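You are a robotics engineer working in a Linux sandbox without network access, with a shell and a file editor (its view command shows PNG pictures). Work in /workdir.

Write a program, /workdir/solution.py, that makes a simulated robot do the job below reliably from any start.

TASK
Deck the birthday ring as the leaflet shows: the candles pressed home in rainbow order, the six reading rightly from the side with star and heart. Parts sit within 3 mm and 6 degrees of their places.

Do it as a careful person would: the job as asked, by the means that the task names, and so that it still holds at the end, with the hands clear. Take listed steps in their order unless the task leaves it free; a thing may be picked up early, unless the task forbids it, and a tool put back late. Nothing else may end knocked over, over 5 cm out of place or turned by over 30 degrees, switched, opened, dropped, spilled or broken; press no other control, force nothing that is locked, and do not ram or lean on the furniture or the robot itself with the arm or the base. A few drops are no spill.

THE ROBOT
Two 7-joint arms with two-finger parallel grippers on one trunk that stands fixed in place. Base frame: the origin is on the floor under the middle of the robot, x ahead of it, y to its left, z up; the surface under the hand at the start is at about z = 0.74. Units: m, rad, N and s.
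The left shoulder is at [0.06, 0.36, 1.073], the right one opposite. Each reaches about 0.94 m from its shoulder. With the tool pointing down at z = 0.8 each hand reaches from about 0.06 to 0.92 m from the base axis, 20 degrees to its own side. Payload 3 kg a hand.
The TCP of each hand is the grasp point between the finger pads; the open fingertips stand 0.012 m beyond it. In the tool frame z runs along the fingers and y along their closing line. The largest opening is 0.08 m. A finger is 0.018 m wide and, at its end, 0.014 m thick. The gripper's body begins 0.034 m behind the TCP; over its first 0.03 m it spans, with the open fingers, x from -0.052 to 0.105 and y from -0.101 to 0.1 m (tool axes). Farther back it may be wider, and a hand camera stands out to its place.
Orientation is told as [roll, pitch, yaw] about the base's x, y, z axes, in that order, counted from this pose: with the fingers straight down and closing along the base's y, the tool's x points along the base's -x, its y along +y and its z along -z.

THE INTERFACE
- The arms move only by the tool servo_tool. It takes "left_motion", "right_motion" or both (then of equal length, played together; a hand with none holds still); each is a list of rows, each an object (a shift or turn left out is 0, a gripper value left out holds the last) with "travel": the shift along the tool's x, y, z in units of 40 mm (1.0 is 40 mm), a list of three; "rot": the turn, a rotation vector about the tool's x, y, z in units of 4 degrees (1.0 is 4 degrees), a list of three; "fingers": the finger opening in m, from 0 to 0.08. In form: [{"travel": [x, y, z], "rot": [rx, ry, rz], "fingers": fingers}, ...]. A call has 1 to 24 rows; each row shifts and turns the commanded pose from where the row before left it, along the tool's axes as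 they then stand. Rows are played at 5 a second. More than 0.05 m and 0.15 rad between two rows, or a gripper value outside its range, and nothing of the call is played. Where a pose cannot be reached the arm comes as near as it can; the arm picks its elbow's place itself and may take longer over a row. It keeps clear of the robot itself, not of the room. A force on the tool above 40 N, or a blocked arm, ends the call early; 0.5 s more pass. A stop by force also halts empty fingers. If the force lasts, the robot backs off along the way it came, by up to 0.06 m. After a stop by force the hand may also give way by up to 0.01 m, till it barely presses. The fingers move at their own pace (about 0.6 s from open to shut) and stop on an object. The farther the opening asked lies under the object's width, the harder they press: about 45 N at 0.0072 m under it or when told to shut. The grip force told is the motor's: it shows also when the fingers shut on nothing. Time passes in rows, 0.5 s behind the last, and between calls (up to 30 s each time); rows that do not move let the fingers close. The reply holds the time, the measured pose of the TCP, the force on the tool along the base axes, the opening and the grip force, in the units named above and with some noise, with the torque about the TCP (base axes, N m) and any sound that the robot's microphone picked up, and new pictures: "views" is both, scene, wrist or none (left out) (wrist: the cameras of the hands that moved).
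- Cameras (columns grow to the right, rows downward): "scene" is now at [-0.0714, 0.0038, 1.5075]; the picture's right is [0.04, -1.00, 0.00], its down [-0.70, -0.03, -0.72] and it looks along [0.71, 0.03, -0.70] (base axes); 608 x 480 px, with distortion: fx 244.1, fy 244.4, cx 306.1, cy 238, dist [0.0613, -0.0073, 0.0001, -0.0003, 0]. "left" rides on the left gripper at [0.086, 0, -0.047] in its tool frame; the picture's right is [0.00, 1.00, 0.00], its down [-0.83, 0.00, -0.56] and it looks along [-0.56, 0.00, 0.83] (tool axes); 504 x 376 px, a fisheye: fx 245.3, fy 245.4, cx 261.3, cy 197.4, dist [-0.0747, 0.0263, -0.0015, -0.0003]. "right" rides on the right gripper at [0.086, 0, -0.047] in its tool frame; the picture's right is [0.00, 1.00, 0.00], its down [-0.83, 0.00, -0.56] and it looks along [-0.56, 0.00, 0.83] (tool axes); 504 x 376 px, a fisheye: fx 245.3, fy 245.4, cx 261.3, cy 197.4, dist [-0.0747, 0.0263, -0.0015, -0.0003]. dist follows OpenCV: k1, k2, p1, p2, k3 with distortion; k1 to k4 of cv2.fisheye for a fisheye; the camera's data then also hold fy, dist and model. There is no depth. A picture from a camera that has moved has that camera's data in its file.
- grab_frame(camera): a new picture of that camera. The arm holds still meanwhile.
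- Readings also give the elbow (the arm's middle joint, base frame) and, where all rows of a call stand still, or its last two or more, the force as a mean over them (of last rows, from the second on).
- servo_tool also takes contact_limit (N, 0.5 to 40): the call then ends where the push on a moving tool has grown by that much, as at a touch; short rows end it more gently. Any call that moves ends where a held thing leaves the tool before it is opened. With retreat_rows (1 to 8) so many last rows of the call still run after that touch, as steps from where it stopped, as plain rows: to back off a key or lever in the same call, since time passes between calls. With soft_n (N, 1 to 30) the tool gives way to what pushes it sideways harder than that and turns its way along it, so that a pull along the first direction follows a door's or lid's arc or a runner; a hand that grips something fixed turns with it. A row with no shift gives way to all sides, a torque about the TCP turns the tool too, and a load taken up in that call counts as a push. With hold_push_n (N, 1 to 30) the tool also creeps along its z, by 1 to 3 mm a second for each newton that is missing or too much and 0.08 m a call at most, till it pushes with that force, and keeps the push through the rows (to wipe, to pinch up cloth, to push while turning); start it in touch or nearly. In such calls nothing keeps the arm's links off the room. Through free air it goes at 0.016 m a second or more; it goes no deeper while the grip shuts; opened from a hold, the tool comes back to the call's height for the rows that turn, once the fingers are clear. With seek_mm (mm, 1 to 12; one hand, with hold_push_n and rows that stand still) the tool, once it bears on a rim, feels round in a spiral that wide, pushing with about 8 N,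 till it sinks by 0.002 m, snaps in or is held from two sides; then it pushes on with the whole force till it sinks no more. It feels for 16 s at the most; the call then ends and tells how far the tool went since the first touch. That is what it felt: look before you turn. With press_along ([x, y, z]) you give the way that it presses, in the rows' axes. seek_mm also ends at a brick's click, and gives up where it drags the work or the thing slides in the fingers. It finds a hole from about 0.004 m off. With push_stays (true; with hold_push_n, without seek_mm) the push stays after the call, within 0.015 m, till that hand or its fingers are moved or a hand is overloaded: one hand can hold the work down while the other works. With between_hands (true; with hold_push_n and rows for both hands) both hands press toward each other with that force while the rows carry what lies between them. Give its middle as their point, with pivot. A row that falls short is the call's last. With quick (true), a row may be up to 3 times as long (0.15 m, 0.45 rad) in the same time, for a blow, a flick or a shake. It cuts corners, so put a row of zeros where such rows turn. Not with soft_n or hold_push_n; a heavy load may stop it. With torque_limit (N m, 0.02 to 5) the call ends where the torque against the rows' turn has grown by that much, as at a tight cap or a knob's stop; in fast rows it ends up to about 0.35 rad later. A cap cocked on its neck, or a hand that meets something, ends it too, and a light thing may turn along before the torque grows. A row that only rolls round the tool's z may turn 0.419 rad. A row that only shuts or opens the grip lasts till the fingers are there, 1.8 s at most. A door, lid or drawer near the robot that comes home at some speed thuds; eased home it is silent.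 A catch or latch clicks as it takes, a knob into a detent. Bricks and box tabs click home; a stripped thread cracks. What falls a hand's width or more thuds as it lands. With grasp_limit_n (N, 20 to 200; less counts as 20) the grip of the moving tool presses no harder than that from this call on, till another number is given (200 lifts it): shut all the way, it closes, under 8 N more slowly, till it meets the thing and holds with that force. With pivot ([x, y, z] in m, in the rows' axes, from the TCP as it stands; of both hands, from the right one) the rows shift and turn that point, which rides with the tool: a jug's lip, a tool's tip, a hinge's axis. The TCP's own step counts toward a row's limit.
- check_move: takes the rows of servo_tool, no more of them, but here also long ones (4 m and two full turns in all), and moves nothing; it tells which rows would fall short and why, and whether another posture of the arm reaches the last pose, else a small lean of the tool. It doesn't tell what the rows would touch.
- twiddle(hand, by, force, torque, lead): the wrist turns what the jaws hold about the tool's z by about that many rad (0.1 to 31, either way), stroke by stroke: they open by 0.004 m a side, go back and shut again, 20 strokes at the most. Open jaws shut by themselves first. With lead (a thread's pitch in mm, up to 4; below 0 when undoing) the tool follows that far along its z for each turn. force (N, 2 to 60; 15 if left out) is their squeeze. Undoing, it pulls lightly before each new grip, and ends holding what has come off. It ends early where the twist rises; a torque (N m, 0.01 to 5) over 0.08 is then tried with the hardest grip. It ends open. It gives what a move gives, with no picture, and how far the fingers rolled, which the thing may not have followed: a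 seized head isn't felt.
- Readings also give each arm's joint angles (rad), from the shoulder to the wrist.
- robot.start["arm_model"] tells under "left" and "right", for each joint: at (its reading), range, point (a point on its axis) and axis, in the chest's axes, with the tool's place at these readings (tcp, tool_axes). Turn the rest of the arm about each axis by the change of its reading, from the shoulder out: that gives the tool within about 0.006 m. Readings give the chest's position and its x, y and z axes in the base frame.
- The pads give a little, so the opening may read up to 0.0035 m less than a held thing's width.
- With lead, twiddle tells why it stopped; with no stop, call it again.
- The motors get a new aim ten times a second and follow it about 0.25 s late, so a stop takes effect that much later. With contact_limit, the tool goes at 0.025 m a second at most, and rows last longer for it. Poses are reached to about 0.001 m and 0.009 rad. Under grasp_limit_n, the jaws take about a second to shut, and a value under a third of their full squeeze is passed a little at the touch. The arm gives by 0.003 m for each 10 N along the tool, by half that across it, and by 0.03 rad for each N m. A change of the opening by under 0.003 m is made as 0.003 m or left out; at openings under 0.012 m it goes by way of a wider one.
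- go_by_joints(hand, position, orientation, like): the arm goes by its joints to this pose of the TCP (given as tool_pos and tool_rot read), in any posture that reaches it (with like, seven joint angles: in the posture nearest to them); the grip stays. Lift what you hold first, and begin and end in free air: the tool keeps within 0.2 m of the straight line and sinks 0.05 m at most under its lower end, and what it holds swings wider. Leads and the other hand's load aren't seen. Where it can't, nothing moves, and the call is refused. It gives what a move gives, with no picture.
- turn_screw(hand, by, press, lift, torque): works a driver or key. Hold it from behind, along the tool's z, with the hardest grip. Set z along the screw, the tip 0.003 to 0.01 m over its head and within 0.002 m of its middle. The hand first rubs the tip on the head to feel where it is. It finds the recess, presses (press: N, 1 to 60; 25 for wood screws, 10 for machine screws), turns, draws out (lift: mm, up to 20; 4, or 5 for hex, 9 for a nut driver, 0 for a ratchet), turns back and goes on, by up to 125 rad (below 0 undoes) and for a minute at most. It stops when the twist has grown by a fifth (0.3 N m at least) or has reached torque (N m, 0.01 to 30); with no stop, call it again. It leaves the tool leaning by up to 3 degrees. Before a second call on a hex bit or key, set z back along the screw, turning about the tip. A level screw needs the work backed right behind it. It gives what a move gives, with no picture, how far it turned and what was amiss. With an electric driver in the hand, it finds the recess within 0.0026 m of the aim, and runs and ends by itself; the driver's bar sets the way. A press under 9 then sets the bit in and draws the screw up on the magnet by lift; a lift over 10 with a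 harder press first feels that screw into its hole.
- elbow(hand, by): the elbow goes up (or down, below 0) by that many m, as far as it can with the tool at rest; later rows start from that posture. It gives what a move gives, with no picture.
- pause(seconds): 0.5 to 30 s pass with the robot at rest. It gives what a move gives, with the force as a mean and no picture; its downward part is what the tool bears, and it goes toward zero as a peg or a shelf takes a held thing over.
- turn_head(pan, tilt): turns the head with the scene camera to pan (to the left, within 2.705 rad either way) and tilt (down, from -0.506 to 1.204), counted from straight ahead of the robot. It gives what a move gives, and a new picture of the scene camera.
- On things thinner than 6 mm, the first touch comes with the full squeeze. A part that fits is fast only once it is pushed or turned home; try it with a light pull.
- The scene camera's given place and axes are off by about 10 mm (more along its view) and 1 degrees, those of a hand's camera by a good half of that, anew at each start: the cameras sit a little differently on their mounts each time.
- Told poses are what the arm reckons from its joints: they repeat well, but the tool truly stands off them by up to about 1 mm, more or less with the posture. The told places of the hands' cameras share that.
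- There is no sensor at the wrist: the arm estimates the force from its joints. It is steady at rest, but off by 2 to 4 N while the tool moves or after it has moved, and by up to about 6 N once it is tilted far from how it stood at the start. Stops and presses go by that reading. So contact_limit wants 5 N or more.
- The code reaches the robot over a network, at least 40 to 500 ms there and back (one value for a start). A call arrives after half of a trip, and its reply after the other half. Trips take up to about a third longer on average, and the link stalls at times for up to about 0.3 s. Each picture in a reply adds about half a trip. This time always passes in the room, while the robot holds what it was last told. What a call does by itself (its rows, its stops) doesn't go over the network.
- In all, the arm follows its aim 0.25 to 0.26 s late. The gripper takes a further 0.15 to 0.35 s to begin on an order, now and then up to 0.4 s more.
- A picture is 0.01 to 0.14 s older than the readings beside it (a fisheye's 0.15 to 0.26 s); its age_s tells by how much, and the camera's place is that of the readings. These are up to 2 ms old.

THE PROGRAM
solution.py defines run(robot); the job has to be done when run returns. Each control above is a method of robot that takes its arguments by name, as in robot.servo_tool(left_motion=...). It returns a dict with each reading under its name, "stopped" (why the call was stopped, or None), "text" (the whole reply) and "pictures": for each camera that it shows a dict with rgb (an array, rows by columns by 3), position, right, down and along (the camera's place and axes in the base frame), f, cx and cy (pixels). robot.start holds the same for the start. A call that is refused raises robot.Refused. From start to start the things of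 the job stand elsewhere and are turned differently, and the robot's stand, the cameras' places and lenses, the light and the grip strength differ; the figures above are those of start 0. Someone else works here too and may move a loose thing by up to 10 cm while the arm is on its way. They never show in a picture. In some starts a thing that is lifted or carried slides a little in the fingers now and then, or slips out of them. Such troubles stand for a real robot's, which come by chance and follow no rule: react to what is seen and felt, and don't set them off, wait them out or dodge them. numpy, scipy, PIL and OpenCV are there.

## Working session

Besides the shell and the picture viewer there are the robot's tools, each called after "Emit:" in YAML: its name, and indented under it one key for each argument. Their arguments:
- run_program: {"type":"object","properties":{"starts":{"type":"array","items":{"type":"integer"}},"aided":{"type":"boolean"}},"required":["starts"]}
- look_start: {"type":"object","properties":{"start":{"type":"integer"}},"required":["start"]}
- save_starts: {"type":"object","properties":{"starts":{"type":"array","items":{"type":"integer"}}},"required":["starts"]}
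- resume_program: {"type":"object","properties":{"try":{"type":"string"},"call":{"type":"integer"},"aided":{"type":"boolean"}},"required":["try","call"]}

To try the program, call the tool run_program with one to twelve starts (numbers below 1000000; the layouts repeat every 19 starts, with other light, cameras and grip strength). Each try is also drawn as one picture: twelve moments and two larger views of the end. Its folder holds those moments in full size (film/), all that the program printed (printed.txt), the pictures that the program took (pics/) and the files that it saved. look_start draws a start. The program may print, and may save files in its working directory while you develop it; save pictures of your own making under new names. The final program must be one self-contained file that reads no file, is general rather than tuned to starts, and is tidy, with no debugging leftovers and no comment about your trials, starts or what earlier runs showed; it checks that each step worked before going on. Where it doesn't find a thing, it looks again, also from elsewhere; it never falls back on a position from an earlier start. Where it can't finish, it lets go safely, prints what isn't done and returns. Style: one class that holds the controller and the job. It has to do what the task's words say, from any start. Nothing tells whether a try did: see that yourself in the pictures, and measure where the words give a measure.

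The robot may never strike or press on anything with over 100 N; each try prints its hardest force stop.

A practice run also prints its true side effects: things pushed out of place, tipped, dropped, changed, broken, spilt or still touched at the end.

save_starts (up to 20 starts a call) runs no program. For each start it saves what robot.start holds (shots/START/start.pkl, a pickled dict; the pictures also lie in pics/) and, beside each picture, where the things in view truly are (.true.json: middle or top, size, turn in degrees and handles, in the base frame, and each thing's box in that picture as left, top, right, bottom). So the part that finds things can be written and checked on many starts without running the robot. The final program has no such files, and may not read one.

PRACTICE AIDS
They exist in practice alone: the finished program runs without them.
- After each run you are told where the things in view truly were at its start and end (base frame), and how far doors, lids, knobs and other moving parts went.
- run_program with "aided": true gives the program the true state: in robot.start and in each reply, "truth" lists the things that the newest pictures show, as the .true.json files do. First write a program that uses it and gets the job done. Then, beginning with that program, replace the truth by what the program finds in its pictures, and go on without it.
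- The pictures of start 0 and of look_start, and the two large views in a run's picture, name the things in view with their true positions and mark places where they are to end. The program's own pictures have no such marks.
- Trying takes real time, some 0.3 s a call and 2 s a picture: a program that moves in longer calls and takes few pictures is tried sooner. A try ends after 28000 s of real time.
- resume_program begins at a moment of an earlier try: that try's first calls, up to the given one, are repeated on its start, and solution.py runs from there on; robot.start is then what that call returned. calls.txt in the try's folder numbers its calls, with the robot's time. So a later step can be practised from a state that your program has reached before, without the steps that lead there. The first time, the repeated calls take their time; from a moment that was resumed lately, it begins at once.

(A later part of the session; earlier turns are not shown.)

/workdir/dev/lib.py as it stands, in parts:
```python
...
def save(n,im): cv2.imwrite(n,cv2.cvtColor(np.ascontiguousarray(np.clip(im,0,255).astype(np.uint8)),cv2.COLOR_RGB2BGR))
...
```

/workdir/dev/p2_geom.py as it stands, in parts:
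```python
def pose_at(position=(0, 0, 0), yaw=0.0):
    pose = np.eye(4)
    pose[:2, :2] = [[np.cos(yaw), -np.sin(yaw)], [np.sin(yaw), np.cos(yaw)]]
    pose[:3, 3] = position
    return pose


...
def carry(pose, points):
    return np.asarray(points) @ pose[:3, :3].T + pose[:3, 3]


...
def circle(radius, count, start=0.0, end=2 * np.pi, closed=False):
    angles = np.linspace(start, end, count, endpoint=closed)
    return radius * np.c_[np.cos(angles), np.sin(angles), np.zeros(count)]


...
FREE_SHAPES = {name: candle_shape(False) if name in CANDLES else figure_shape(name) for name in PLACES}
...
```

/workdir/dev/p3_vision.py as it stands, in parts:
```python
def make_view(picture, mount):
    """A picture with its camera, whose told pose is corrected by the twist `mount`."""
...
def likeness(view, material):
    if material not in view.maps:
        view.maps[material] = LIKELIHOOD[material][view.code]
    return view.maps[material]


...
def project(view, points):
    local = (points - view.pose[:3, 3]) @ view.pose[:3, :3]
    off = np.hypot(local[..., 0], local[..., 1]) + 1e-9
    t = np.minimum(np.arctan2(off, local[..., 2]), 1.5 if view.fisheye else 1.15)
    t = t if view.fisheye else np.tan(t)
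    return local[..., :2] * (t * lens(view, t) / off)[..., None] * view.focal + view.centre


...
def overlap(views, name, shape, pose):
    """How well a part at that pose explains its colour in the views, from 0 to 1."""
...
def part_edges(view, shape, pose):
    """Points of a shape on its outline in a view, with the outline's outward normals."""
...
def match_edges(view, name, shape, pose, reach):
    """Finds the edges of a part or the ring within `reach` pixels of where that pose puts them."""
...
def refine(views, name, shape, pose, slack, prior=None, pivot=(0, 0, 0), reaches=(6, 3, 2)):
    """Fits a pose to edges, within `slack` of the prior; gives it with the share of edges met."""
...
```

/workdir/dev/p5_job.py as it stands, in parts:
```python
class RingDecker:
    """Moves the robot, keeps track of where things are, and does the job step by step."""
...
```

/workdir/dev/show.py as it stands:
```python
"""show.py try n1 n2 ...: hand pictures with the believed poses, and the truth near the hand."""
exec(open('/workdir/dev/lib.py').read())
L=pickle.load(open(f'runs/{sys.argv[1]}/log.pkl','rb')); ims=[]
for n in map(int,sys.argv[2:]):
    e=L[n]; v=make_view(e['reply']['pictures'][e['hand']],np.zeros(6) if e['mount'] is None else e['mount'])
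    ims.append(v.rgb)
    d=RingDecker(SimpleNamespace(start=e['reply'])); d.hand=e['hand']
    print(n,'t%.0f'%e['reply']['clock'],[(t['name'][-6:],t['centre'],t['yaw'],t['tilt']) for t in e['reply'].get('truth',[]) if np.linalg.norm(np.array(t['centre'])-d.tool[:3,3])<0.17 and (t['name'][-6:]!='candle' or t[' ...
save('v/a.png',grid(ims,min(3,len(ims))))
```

```bash
cd /workdir; python3 dev/summ.py '020*'; awk '/^TRANSFER six/{f=1} f' runs/020_start14/trace.txt | cut -c1-220 | head -60; python3 dev/show.py 020_start14 12 13 14 15 16
```

```text
020_start1 six:l1 gre:r1>red gre:l1* yel:l1* blu:l1* ora:r1* pur:l1* red:r1* hea:l1 sta:l1(slid20)B! sta:l1
020_start3 six:r36BLLL! six:l2 gre:r1* yel:r1* blu:r1* ora:r1* pur:r1* red:r1* hea:l1 sta:l1(slid40)B! sta:l1
020_start6 six:r1 gre:r1* yel:r1* blu:r1* ora:r1* pur:r1* red:r1* hea:r1 sta:r1
020_start9 six:l1 gre:r1* yel:l1* blu:r1* ora:l1* pur:r1* red:l1* hea:l1 sta:l1
020_start10 six:l1 ?green gre:r1* yel:r1* blu:r1* ora:r1* pur:r1* red:r1* hea:l1 sta:l1
020_start14 six:l0DROPB!
TRANSFER six plan(left six 0.4)
 PICK six plan(left six 0.4)
  ~20 l <792.2 313.0 877.1 y35.1 l5.2> F[0.7, 0.9, 0.0] w0.0321 t78   
  ~1 l <792.1 313.1 877.3 y35.2 l5.2> F[1.0, 0.8, 0.5] w0.0321 t79 pic12  
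    fit six <796.3 318.6 750.3 y32.8 l0.3> met 0.69
    fit six <798.9 320.4 750.3 y32.8 l2.5> met 0.68
  locate six 1 True <796.3 318.6 750.3 y32.8 l0.3>
  ~1 l <790.3 314.2 877.1 y32.9 l5.2> F[1.9, 0.2, 0.4] w0.0321 t81   
  ~10 l <790.6 314.1 827.8 y32.9 l5.4> F[0.8, 0.5, 0.6] w0.0321 t84 {'contact_limit': 8}  
  ~3 l <790.7 314.6 827.7 y32.9 l5.4> F[0.8, 0.6, 0.2] w0.0078 t86 {'grasp_limit_n': 20}  
  ~1 l <790.7 314.6 827.7 y32.9 l5.4> F[0.9, 0.7, 0.4] w0.0078 t87 pic13  
    fit six <797.1 319.5 749.8 y33.0 l0.4> met 0.96
    fit six <796.5 319.1 750.1 y33.0 l0.7> met 1.01
  ~4 l <790.7 314.8 848.6 y32.9 l5.5> F[0.3, 0.2, 0.1] w0.0081 t89   
  ~8 l <790.7 315.6 901.9 y32.9 l5.5> F[0.8, -0.7, 0.0] w0.0000 t91  stopped in row 4 (left hand): the held thing left the tool; the commanded pose is now the measured one 
  ~1 l <790.7 315.3 902.0 y32.9 l5.6> F[0.4, -0.8, 0.4] w0.0000 t92 pic14  
    fit six <797.3 320.5 824.2 y33.0 l0.6> met 0.00
    fit six <797.3 320.5 824.2 y33.0 l0.6> met 0.00
  held <0.7 -0.1 78.3 y0.0 l5.3> moved None
  PUT_BACK six plan(left six 0.4)
   ~3 l <790.8 315.3 902.1 y32.9 l5.6> F[0.4, -0.7, 0.6] w0.0321 t94   
   ~1 l <790.8 315.3 902.1 y32.9 l5.6> F[0.3, -0.9, 0.4] w0.0321 t96   
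  put_back six -> None
 pick six -> False
transfer six -> False
FIND [six] [[0.791, 0.315, 0.902],[0.797, 0.319, 0.75]]
 ~30 l <758.2 291.4 960.1 y-143.1 l0.2> F[-0.2, 0.1, 0.1] w0.0801 t104   
 ~1 l <758.3 291.2 960.1 y-143.3 l0.2> F[0.3, -0.3, 0.3] w0.0801 t104 pic15  
 ~12 l <762.1 343.3 960.0 y136.4 l0.2> F[-0.8, 0.6, -0.2] w0.0801 t108   
 ~1 l <762.1 343.2 960.0 y136.4 l0.2> F[-0.9, 0.6, -0.3] w0.0801 t109 pic16  
   fit ring <648.6 17.3 765.3 y158.6 l0.2> met 0.79
   fit star <825.7 277.6 750.6 y35.4 l0.1> met 0.67
   fit star <825.9 278.3 750.4 y35.4 l1.0> met 0.66
 locate star 1 True <825.7 277.6 750.6 y35.4 l0.1>
   fit heart <769.3 360.4 750.1 y34.2 l0.0> met 0.82
   fit heart <769.3 360.3 750.1 y34.3 l0.1> met 0.82
 locate heart 1 True <769.3 360.4 750.1 y34.2 l0.0>
 locate six 1 False None
   fit six <816.9 367.7 762.8 y-71.3 l80.6> met 0.40
 locate six 3 True <816.9 367.7 762.8 y-71.3 l80.6>
find  -> None
plan six -> plan(  inf)
plan six -> plan(  inf)
plan six -> plan(  inf)
plan six -> plan(  inf)
~12 l <359.3 560.8 1058.4 y-162.9 l0.4> F[0.3, 0.6, 0.4] w0.0801 t114   
12 t79 [('er six', [0.797, 0.318, 0.801], 35.0, 0), ('n star', [0.826, 0.277, 0.785], 35.0, 0), (' heart', [0.769, 0.359, 0.783], 35.0, 0), ('holder', [0.797, 0.318, 0.753], -55.0, 0)]
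13 t87 [('er six', [0.797, 0.319, 0.801], 33.0, 0), ('n star', [0.825, 0.277, 0.785], 34.0, 0), (' heart', [0.769, 0.36, 0.783], 34.0, 0), ('holder', [0.797, 0.319, 0.753], -56.0, 0)]
14 t92 [('n star', [0.825, 0.277, 0.785], 34.0, 0), (' heart', [0.769, 0.36, 0.783], 34.0, 0), ('holder', [0.797, 0.319, 0.753], -56.0, 0)]
15 t104 []
16 t109 []
```

View /workdir/v/a.png

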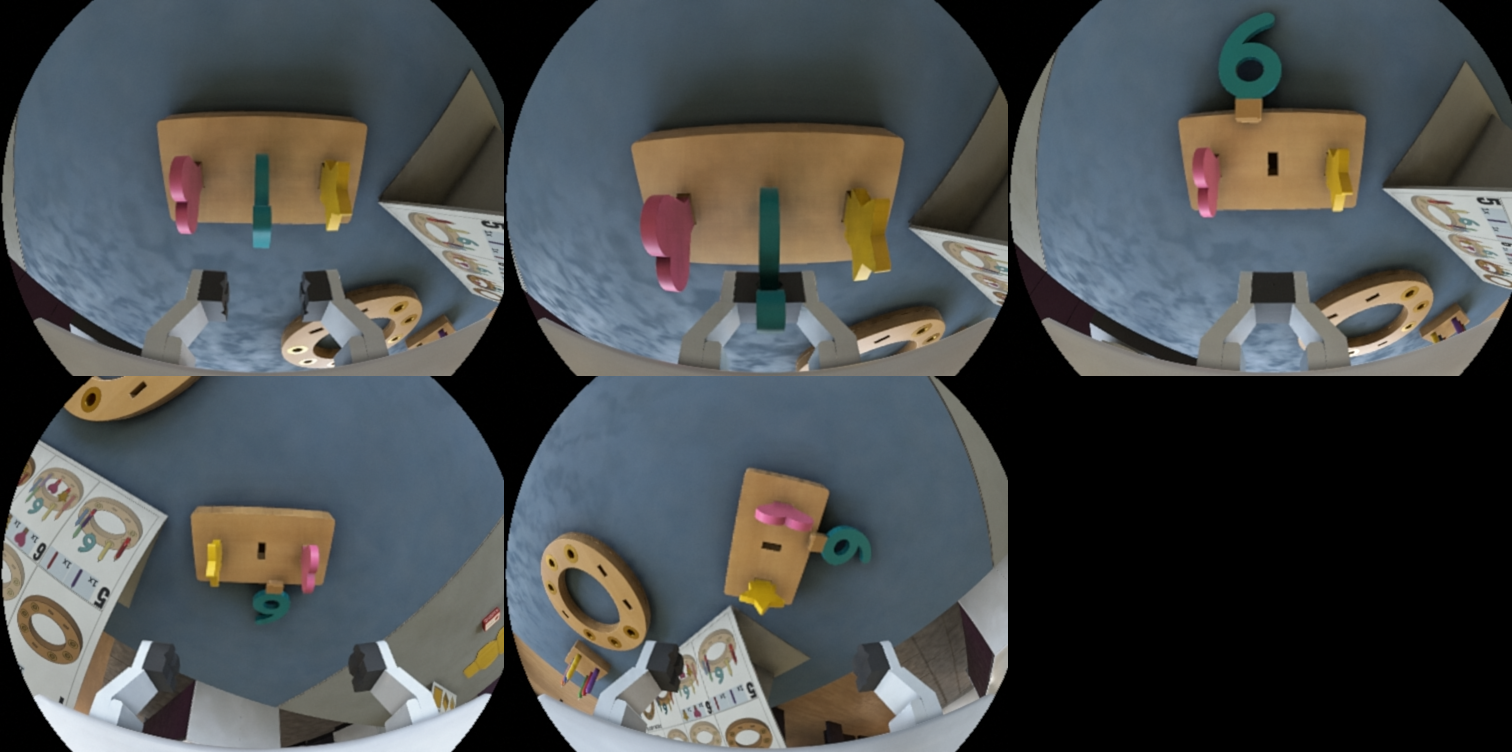

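```bash
cd /workdir && awk '/^TRANSFER six/{f=1} f' runs/020_start3/trace.txt | grep -v "^ *~1 .*t[0-9]*   $" | cut -c1-125 | head -36; grep -n "TRANSFER star" -A22 runs/020_start3/trace.txt | grep "pic\|held\|fit star" | head -12| cut -c1-140;  grep -n "TRANSFER star" -A22 runs/020_start1/trace.txt | grep "pic\|held\|fit star" | head -12| cut -c1-140
```

```text
TRANSFER six plan(right six 0.8)
 PICK six plan(right six 0.8)
  ~10 l <359.0 559.9 1061.0 y-162.7 l0.3> F[0.0, 2.5, 1.2] w0.0799 t66   
  ~24 r <539.1 252.1 876.6 y156.3 l4.9> F[-1.2, 1.9, -1.6] w0.0326 t72   
  ~1 r <539.0 252.0 876.2 y156.3 l4.9> F[-1.3, 2.0, -1.7] w0.0326 t73 pic12  
    fit six <546.3 250.2 750.8 y-24.0 l0.1> met 0.76
    fit six <546.0 250.4 750.7 y-23.9 l0.5> met 0.77
  locate six 1 True <546.3 250.2 750.8 y-24.0 l0.1>
  ~10 r <539.6 253.6 829.5 y155.8 l5.2> F[0.2, 2.2, -1.7] w0.0326 t77 {'contact_limit': 8}  
  ~3 r <540.6 252.8 828.8 y156.3 l5.2> F[-0.3, 0.6, -1.9] w0.0078 t80 {'grasp_limit_n': 20}  
  ~1 r <540.6 252.8 828.8 y156.3 l5.2> F[-0.5, 0.6, -1.9] w0.0078 t81 pic13  
    fit six <549.1 250.1 750.4 y-23.7 l0.6> met 0.70
    fit six <548.1 250.9 750.7 y-23.7 l2.3> met 0.69
  ~3 r <540.4 252.5 849.6 y156.2 l5.2> F[-0.3, 1.1, -2.8] w0.0081 t82   
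  ~8 r <541.2 252.2 960.3 y156.3 l5.2> F[0.3, 2.7, -2.3] w0.0081 t84   
  ~1 r <541.2 252.2 960.1 y156.2 l5.2> F[0.1, 2.6, -2.1] w0.0081 t85 pic14  
    fit six <549.7 249.0 881.7 y-23.7 l0.4> met 0.63
    fit six <544.3 250.3 882.5 y-23.7 l3.7> met 0.79
  held <-1.9 0.1 78.9 y180.0 l5.4> moved 0.0006084
 pick six -> True
 APPROACH six plan(right six 0.8)
  ~17 r <451.3 -18.0 960.4 y-87.8 l5.2> F[0.0, 2.3, -2.3] w0.0081 t89   
  ~1 r <451.3 -17.6 960.6 y-87.9 l5.1> F[0.3, 1.8, -2.6] w0.0081 t90 pic15  
    fit ring <551.5 -5.5 765.4 y92.0 l0.1> met 0.94
    fit six <449.5 -8.4 882.1 y92.1 l0.8> met 0.65
    fit six <449.1 -6.7 881.9 y92.1 l1.4> met 0.67
  held <-2.3 1.3 79.0 y180.0 l5.4> moved 0.001231
  aim six -> <452.4 -18.7 848.9 y-87.9 l5.4>
  ~3 r <453.1 -18.5 878.4 y-87.9 l5.5> F[-1.0, 0.5, -2.0] w0.0081 t91   
  ~6 r <452.1 -19.3 849.7 y-87.9 l5.5> F[0.1, 1.9, -1.2] w0.0081 t93 {'contact_limit': 8}  
 approach six -> True
 LOWER 
  ~1 r <452.2 -19.4 849.8 y-87.9 l5.5> F[0.2, 1.8, -1.3] w0.0081 t94 pic16  
    fit ring <551.4 -5.6 765.8 y92.0 l0.1> met 0.92
    fit six <450.7 -8.8 771.6 y92.1 l0.4> met 0.64
  held <-3.1 1.8 78.9 y-180.0 l5.3> moved 0.0009542
888-  ~1 l <526.8 203.6 874.7 y156.1 l0.4> F[0.3, 0.2, 0.0] w0.0318 t626 pic97  
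889-    fit star <526.9 204.0 750.8 y-23.1 l0.1> met 0.70
890-    fit star <527.3 204.1 750.7 y-23.2 l0.7> met 0.72
895-  ~1 l <527.1 204.0 806.3 y157.0 l0.4> F[1.1, -2.0, 0.3] w0.0081 t634 pic98  
896-    fit star <527.2 203.8 751.0 y-23.0 l0.3> met 0.65
897-    fit star <527.7 203.7 751.2 y-23.0 l1.0> met 0.63
900-  ~1 l <526.8 204.0 960.6 y157.0 l0.4> F[0.4, -0.6, 0.2] w0.0074 t638 pic99  
901-    fit star <526.9 203.6 905.3 y-23.0 l0.3> met 0.27
902-    fit star <526.8 203.9 865.1 y-23.0 l0.3> met 0.38
903-  held <-0.3 -0.8 95.5 y180.0 l0.2> moved 0.04021
935-  ~1 l <526.0 203.9 876.5 y156.1 l0.1> F[-1.2, 0.8, 0.2] w0.0318 t660 pic103  
936-    fit star <525.7 203.5 750.9 y156.3 l0.1> met 0.69
578-  ~1 l <719.1 340.4 875.2 y158.8 l0.2> F[1.7, -1.7, 1.4] w0.0320 t422 pic68  
579-    fit star <719.1 339.5 751.0 y159.3 l0.1> met 0.50
580-    fit star <719.4 340.2 750.9 y159.4 l0.9> met 0.57
587-  ~1 l <719.5 339.9 807.2 y159.3 l0.2> F[2.1, -1.8, 1.3] w0.0082 t432 pic69  
588-    fit star <719.3 338.9 750.9 y159.3 l0.1> met 0.53
589-    fit star <719.9 338.7 751.2 y159.3 l1.4> met 0.56
592-  ~1 l <719.8 339.7 960.6 y159.3 l0.3> F[1.8, 0.2, 0.5] w0.0070 t436 pic70  
593-    fit star <719.8 339.0 904.3 y159.3 l0.3> met 0.26
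594-    fit star <720.4 338.6 884.0 y159.3 l1.0> met 0.45
595-  held <-0.7 -1.0 76.6 y-0.0 l0.7> moved 0.02037
626-  ~1 l <718.2 338.8 875.8 y159.0 l0.1> F[1.1, 0.3, 0.2] w0.0320 t456 pic74  
627-    fit star <718.5 339.0 750.7 y159.7 l0.2> met 0.48
```

```bash
cd /workdir && python3 dev/show.py 020_start1 69 70 && cp v/a.png v/b.png && python3 dev/show.py 020_start3 12 13 14 16 20 99 && python3 -c "
import cv2,numpy as np
a=cv2.imread('v/a.png');b=cv2.imread('v/b.png');cv2.imwrite('v/a.png',np.vstack([a,np.hstack([b,0*b[:,:504]])]))"; awk '/^TRANSFER six/{f=1} f' runs/020_start3/trace.txt | grep  "held\|upright" | head -50 | cut -c1-40 | tr '\n' ' '
```

```text
69 t432 [('er six', [0.76, 0.223, 0.801], -13.0, 0), ('n star', [0.719, 0.34, 0.785], -21.0, 0), ('holder', [0.737, 0.387, 0.753], -111.0, 0)]
70 t436 [('n star', [0.72, 0.34, 0.918], -21.0, 0)]
12 t73 [('er six', [0.547, 0.25, 0.801], -24.0, 0), ('n star', [0.527, 0.204, 0.785], -24.0, 0), (' heart', [0.566, 0.296, 0.783], -24.0, 0), ('holder', [0.547, 0.25, 0.753], -114.0, 0)]
13 t81 [('er six', [0.547, 0.25, 0.801], -24.0, 0), ('n star', [0.527, 0.204, 0.785], -24.0, 0), (' heart', [0.566, 0.296, 0.783], -24.0, 0), ('holder', [0.547, 0.25, 0.753], -114.0, 0)]
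14 t85 [('er six', [0.547, 0.25, 0.932], -24.0, 0)]
16 t94 [('y ring', [0.551, -0.005, 0.753], 92.0, 0), ('er six', [0.452, -0.012, 0.822], 92.0, 1)]
20 t116 [('y ring', [0.551, -0.005, 0.753], 92.0, 0), ('er six', [0.453, -0.013, 0.821], 92.0, 1)]
99 t638 [('n star', [0.527, 0.204, 0.923], -23.0, 0)]
  held <-1.9 0.1 78.9 y180.0 l5.4> moved   held <-2.3 1.3 79.0 y180.0 l5.4> moved   held <-3.1 1.8 78.9 y-180.0 l5.3> move   held <-3.6 2.0 78.8 y-180.0 l5.2> move   held <-4.0 2.0 78.8 y-180.0 l5.2> move   held <-4.4 2.2 78.8 y-180.0 l5.1> move   held <-5.2 2.4 78.8 y-180.0 l5.0> move   held <-5.4 2.5 78.9 y-180.0 l5.0> move   held <-5.6 2.8 79.0 y-180.0 l5.0> move   held <-5.7 3.0 79.1 y-180.0 l5.0> move   held <-5.7 2.6 79.2 y-180.0 l5.0> move   held <-5.8 2.7 79.2 y-180.0 l5.1> move   held <-5.8 2.6 79.3 y-180.0 l5.1> move   held <-5.6 2.6 79.4 y-180.0 l5.2> move   held <-5.4 2.5 79.5 y180.0 l5.2> moved   held <-5.8 2.8 79.5 y-180.0 l5.1> move   held <-6.3 2.6 79.4 y-180.0 l4.9> move   held <-6.3 2.7 79.3 y-180.0 l4.9> move   held <-6.3 2.5 79.4 y-180.0 l4.9> move   held <-6.5 2.6 79.3 y-180.0 l4.8> move   held <-6.3 2.4 79.3 y-180.0 l4.9> move   held <-6.3 2.8 79.3 y-180.0 l4.9> move   held <-6.2 2.6 79.4 y-180.0 l4.9> move   held <-6.3 2.4 79.3 y-180.0 l4.8> move   held <-6.4 2.2 79.3 y-180.0 l4.7> move   held <-6.5 2.5 79.3 y-180.0 l4.7> move   held <-6.7 2.3 79.2 y-180.0 l4.6> move   upright six False   upright six False   upright six False   held <-35.6 0.5 32.8 y89.9 l63.6> move   held <-36.0 -0.8 31.9 y90.0 l63.4> mov   held <-35.9 -0.9 32.0 y90.0 l63.3> mov   held <-35.8 -0.9 31.9 y89.9 l63.1> mov  press_held six -> None  upright six True   held <-0.4 -0.4 71.9 y-165.0 l0.2> mov   held <0.1 -0.1 71.8 y-165.0 l0.4> move   held <-0.2 -0.0 71.9 y-165.0 l0.3> mov  press_held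 green -> None   held <-0.3 -0.3 72.6 y-165.0 l0.2> mov   held <-0.2 0.1 72.4 y-165.0 l0.2> move   held <0.2 -0.1 72.5 y-165.0 l0.2> move  press_held yellow -> None   held <-0.2 -0.0 71.6 y-165.0 l0.4> mov   held <-0.1 -0.3 71.6 y-165.0 l0.4> mov   held <-0.5 -0.4 71.5 y-165.0 l0.5> mov  press_held blue -> None   held <-0.0 -0.4 72.3 y180.0 l0.2> move   held <-0.1 -0.2 72.2 y180.0 l0.1> move 
```

View /workdir/v/a.png

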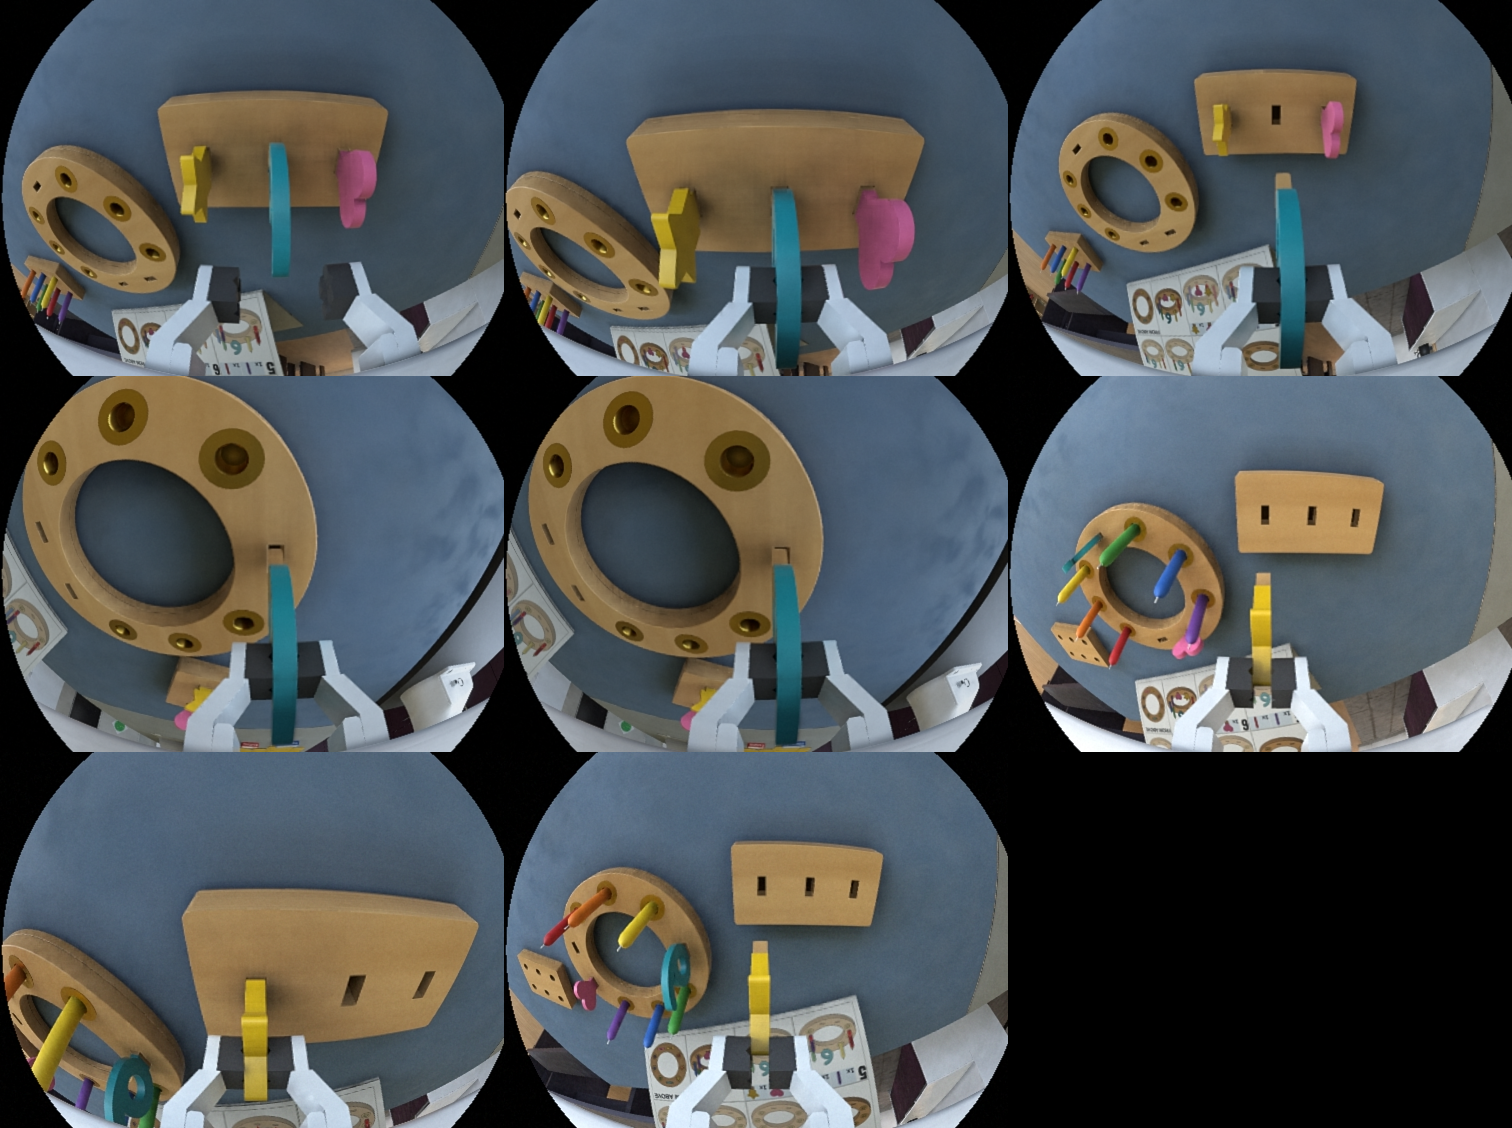

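```bash
cd /workdir && cat > /tmp/t3.py <<'EOF'
exec(open('/workdir/dev/lib.py').read())
run=sys.argv[1]; name=sys.argv[2]; ns=list(map(int,sys.argv[3:]))
L=pickle.load(open(f'runs/{run}/log.pkl','rb')); ims=[]
def tool(e):
    d=RingDecker(SimpleNamespace(start=e['reply'])); d.hand=e['hand']; return d.tool
print(L[ns[0]]['mount']*1000)
pre=L[ns[1]]['parts'][name]; held=np.linalg.inv(tool(L[ns[1]]))@pre
for i,n in enumerate(ns):
    e=L[n]; v=make_view(e['reply']['pictures'][e['hand']],e['mount'])
    pose=pre if i==0 else tool(e)@held
    k=5; im=cv2.resize(v.rgb,None,fx=k,fy=k,interpolation=cv2.INTER_CUBIC).clip(0,255).astype(np.uint8)
    P=part_edges(v,FREE_SHAPES[name],pose)[0]
    for u in project(v,carry(pose,P)): cv2.circle(im,tuple(np.round((u+.5)*k-.5).astype(int).tolist()),1,(255,255,255),-1)
    m=match_edges(v,name,FREE_SHAPES[name],pose,5)
    for u in m[1]: cv2.circle(im,tuple(np.round((u+.5)*k-.5).astype(int).tolist()),2,(255,0,0),-1)
    c=int(project(v,carry(pose,[[0,0,.05]]))[0,0])
    ims.append(im[130*k:376*k,(c-35)*k:(c+35)*k])
save('v/a.png',np.hstack(ims))
EOF
python3 /tmp/t3.py 020_start3 six 12 13 14 16
```

```text
[ -7.51   4.97   5.95 -14.42  -2.15   8.74]
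```

View /workdir/v/a.png

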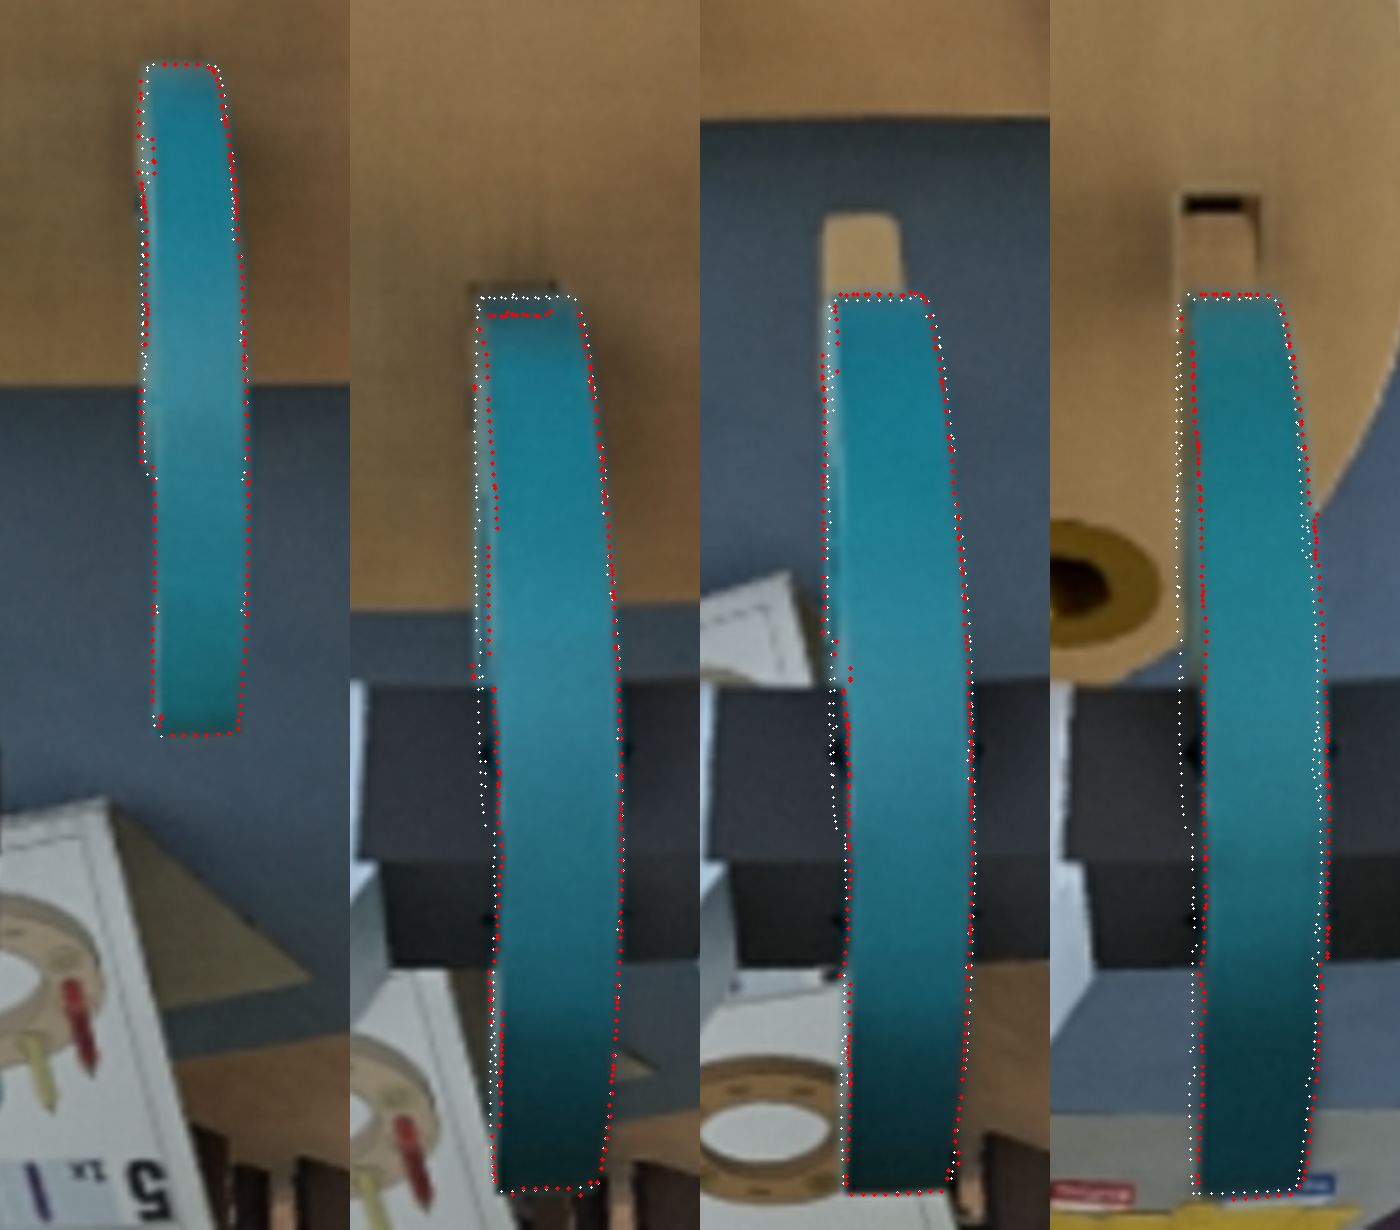

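```bash
cd /workdir && cat > /tmp/t4.py <<'EOF'
exec(open('/workdir/dev/lib.py').read())
def tool(e):
    d=RingDecker(SimpleNamespace(start=e['reply'])); d.hand=e['hand']; return d.tool
ims=[]
for run,name,n,true in (('020_start3','star',99,16),('020_start1','star',70,21)):
    L=pickle.load(open(f'runs/{run}/log.pkl','rb')); e=L[n]
    v=make_view(e['reply']['pictures'][e['hand']],e['mount']); before=tool(e)@e['held']
    S=np.arange(-0.012,0.04,0.002)
    print(np.round([overlap([v],name,FREE_SHAPES[name],before@pose_at([0,0,-s])) for s in S],2))
    print(np.round([refine([v],name,FREE_SHAPES[name],before@pose_at([0,0,-s]),[1e-4,6e-4,1e-4,.006,1e-4,1e-4],reaches=(2,))[1] for s in S],2))
    for s in (0,true):
        pose=before@pose_at([0,0,-s/1000])
        k=5; im=cv2.resize(v.rgb,None,fx=k,fy=k,interpolation=cv2.INTER_CUBIC).clip(0,255).astype(np.uint8)
        if s==0: im=cv2.resize(np.dstack([likeness(v,name)*255]*3)*.7+v.rgb*.3,None,fx=k,fy=k).astype(np.uint8)
        P=part_edges(v,FREE_SHAPES[name],pose)[0]
        for u in project(v,carry(pose,P)): cv2.circle(im,tuple(np.round((u+.5)*k-.5).astype(int).tolist()),2,(255,0,0),-1)
        c=int(project(v,carry(pose,[[0,0,.05]]))[0,0])
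        ims.append(im[170*k:376*k,(c-35)*k:(c+35)*k])
save('v/a.png',np.hstack(ims))
EOF
python3 /tmp/t4.py
```

```text
[0.18 0.21 0.23 0.25 0.26 0.28 0.31 0.33 0.35 0.38 0.4  0.43 0.46 0.49 0.5  0.5  0.5  0.5  0.51 0.51 0.52 0.53 0.53 0.52 0.52 0.52]
[0.26 0.28 0.35 0.36 0.3  0.34 0.34 0.34 0.33 0.35 0.38 0.37 0.45 0.49 0.54 0.43 0.35 0.31 0.27 0.29 0.27 0.3  0.29 0.34 0.36 0.41]
[0.12 0.14 0.16 0.18 0.21 0.23 0.25 0.26 0.29 0.31 0.33 0.36 0.38 0.41 0.44 0.47 0.49 0.49 0.49 0.5  0.51 0.52 0.53 0.53 0.53 0.53]
[0.17 0.21 0.25 0.26 0.27 0.23 0.27 0.18 0.2  0.2  0.24 0.25 0.28 0.34 0.38 0.36 0.41 0.31 0.31 0.26 0.2  0.2  0.2  0.27 0.27 0.29]
```

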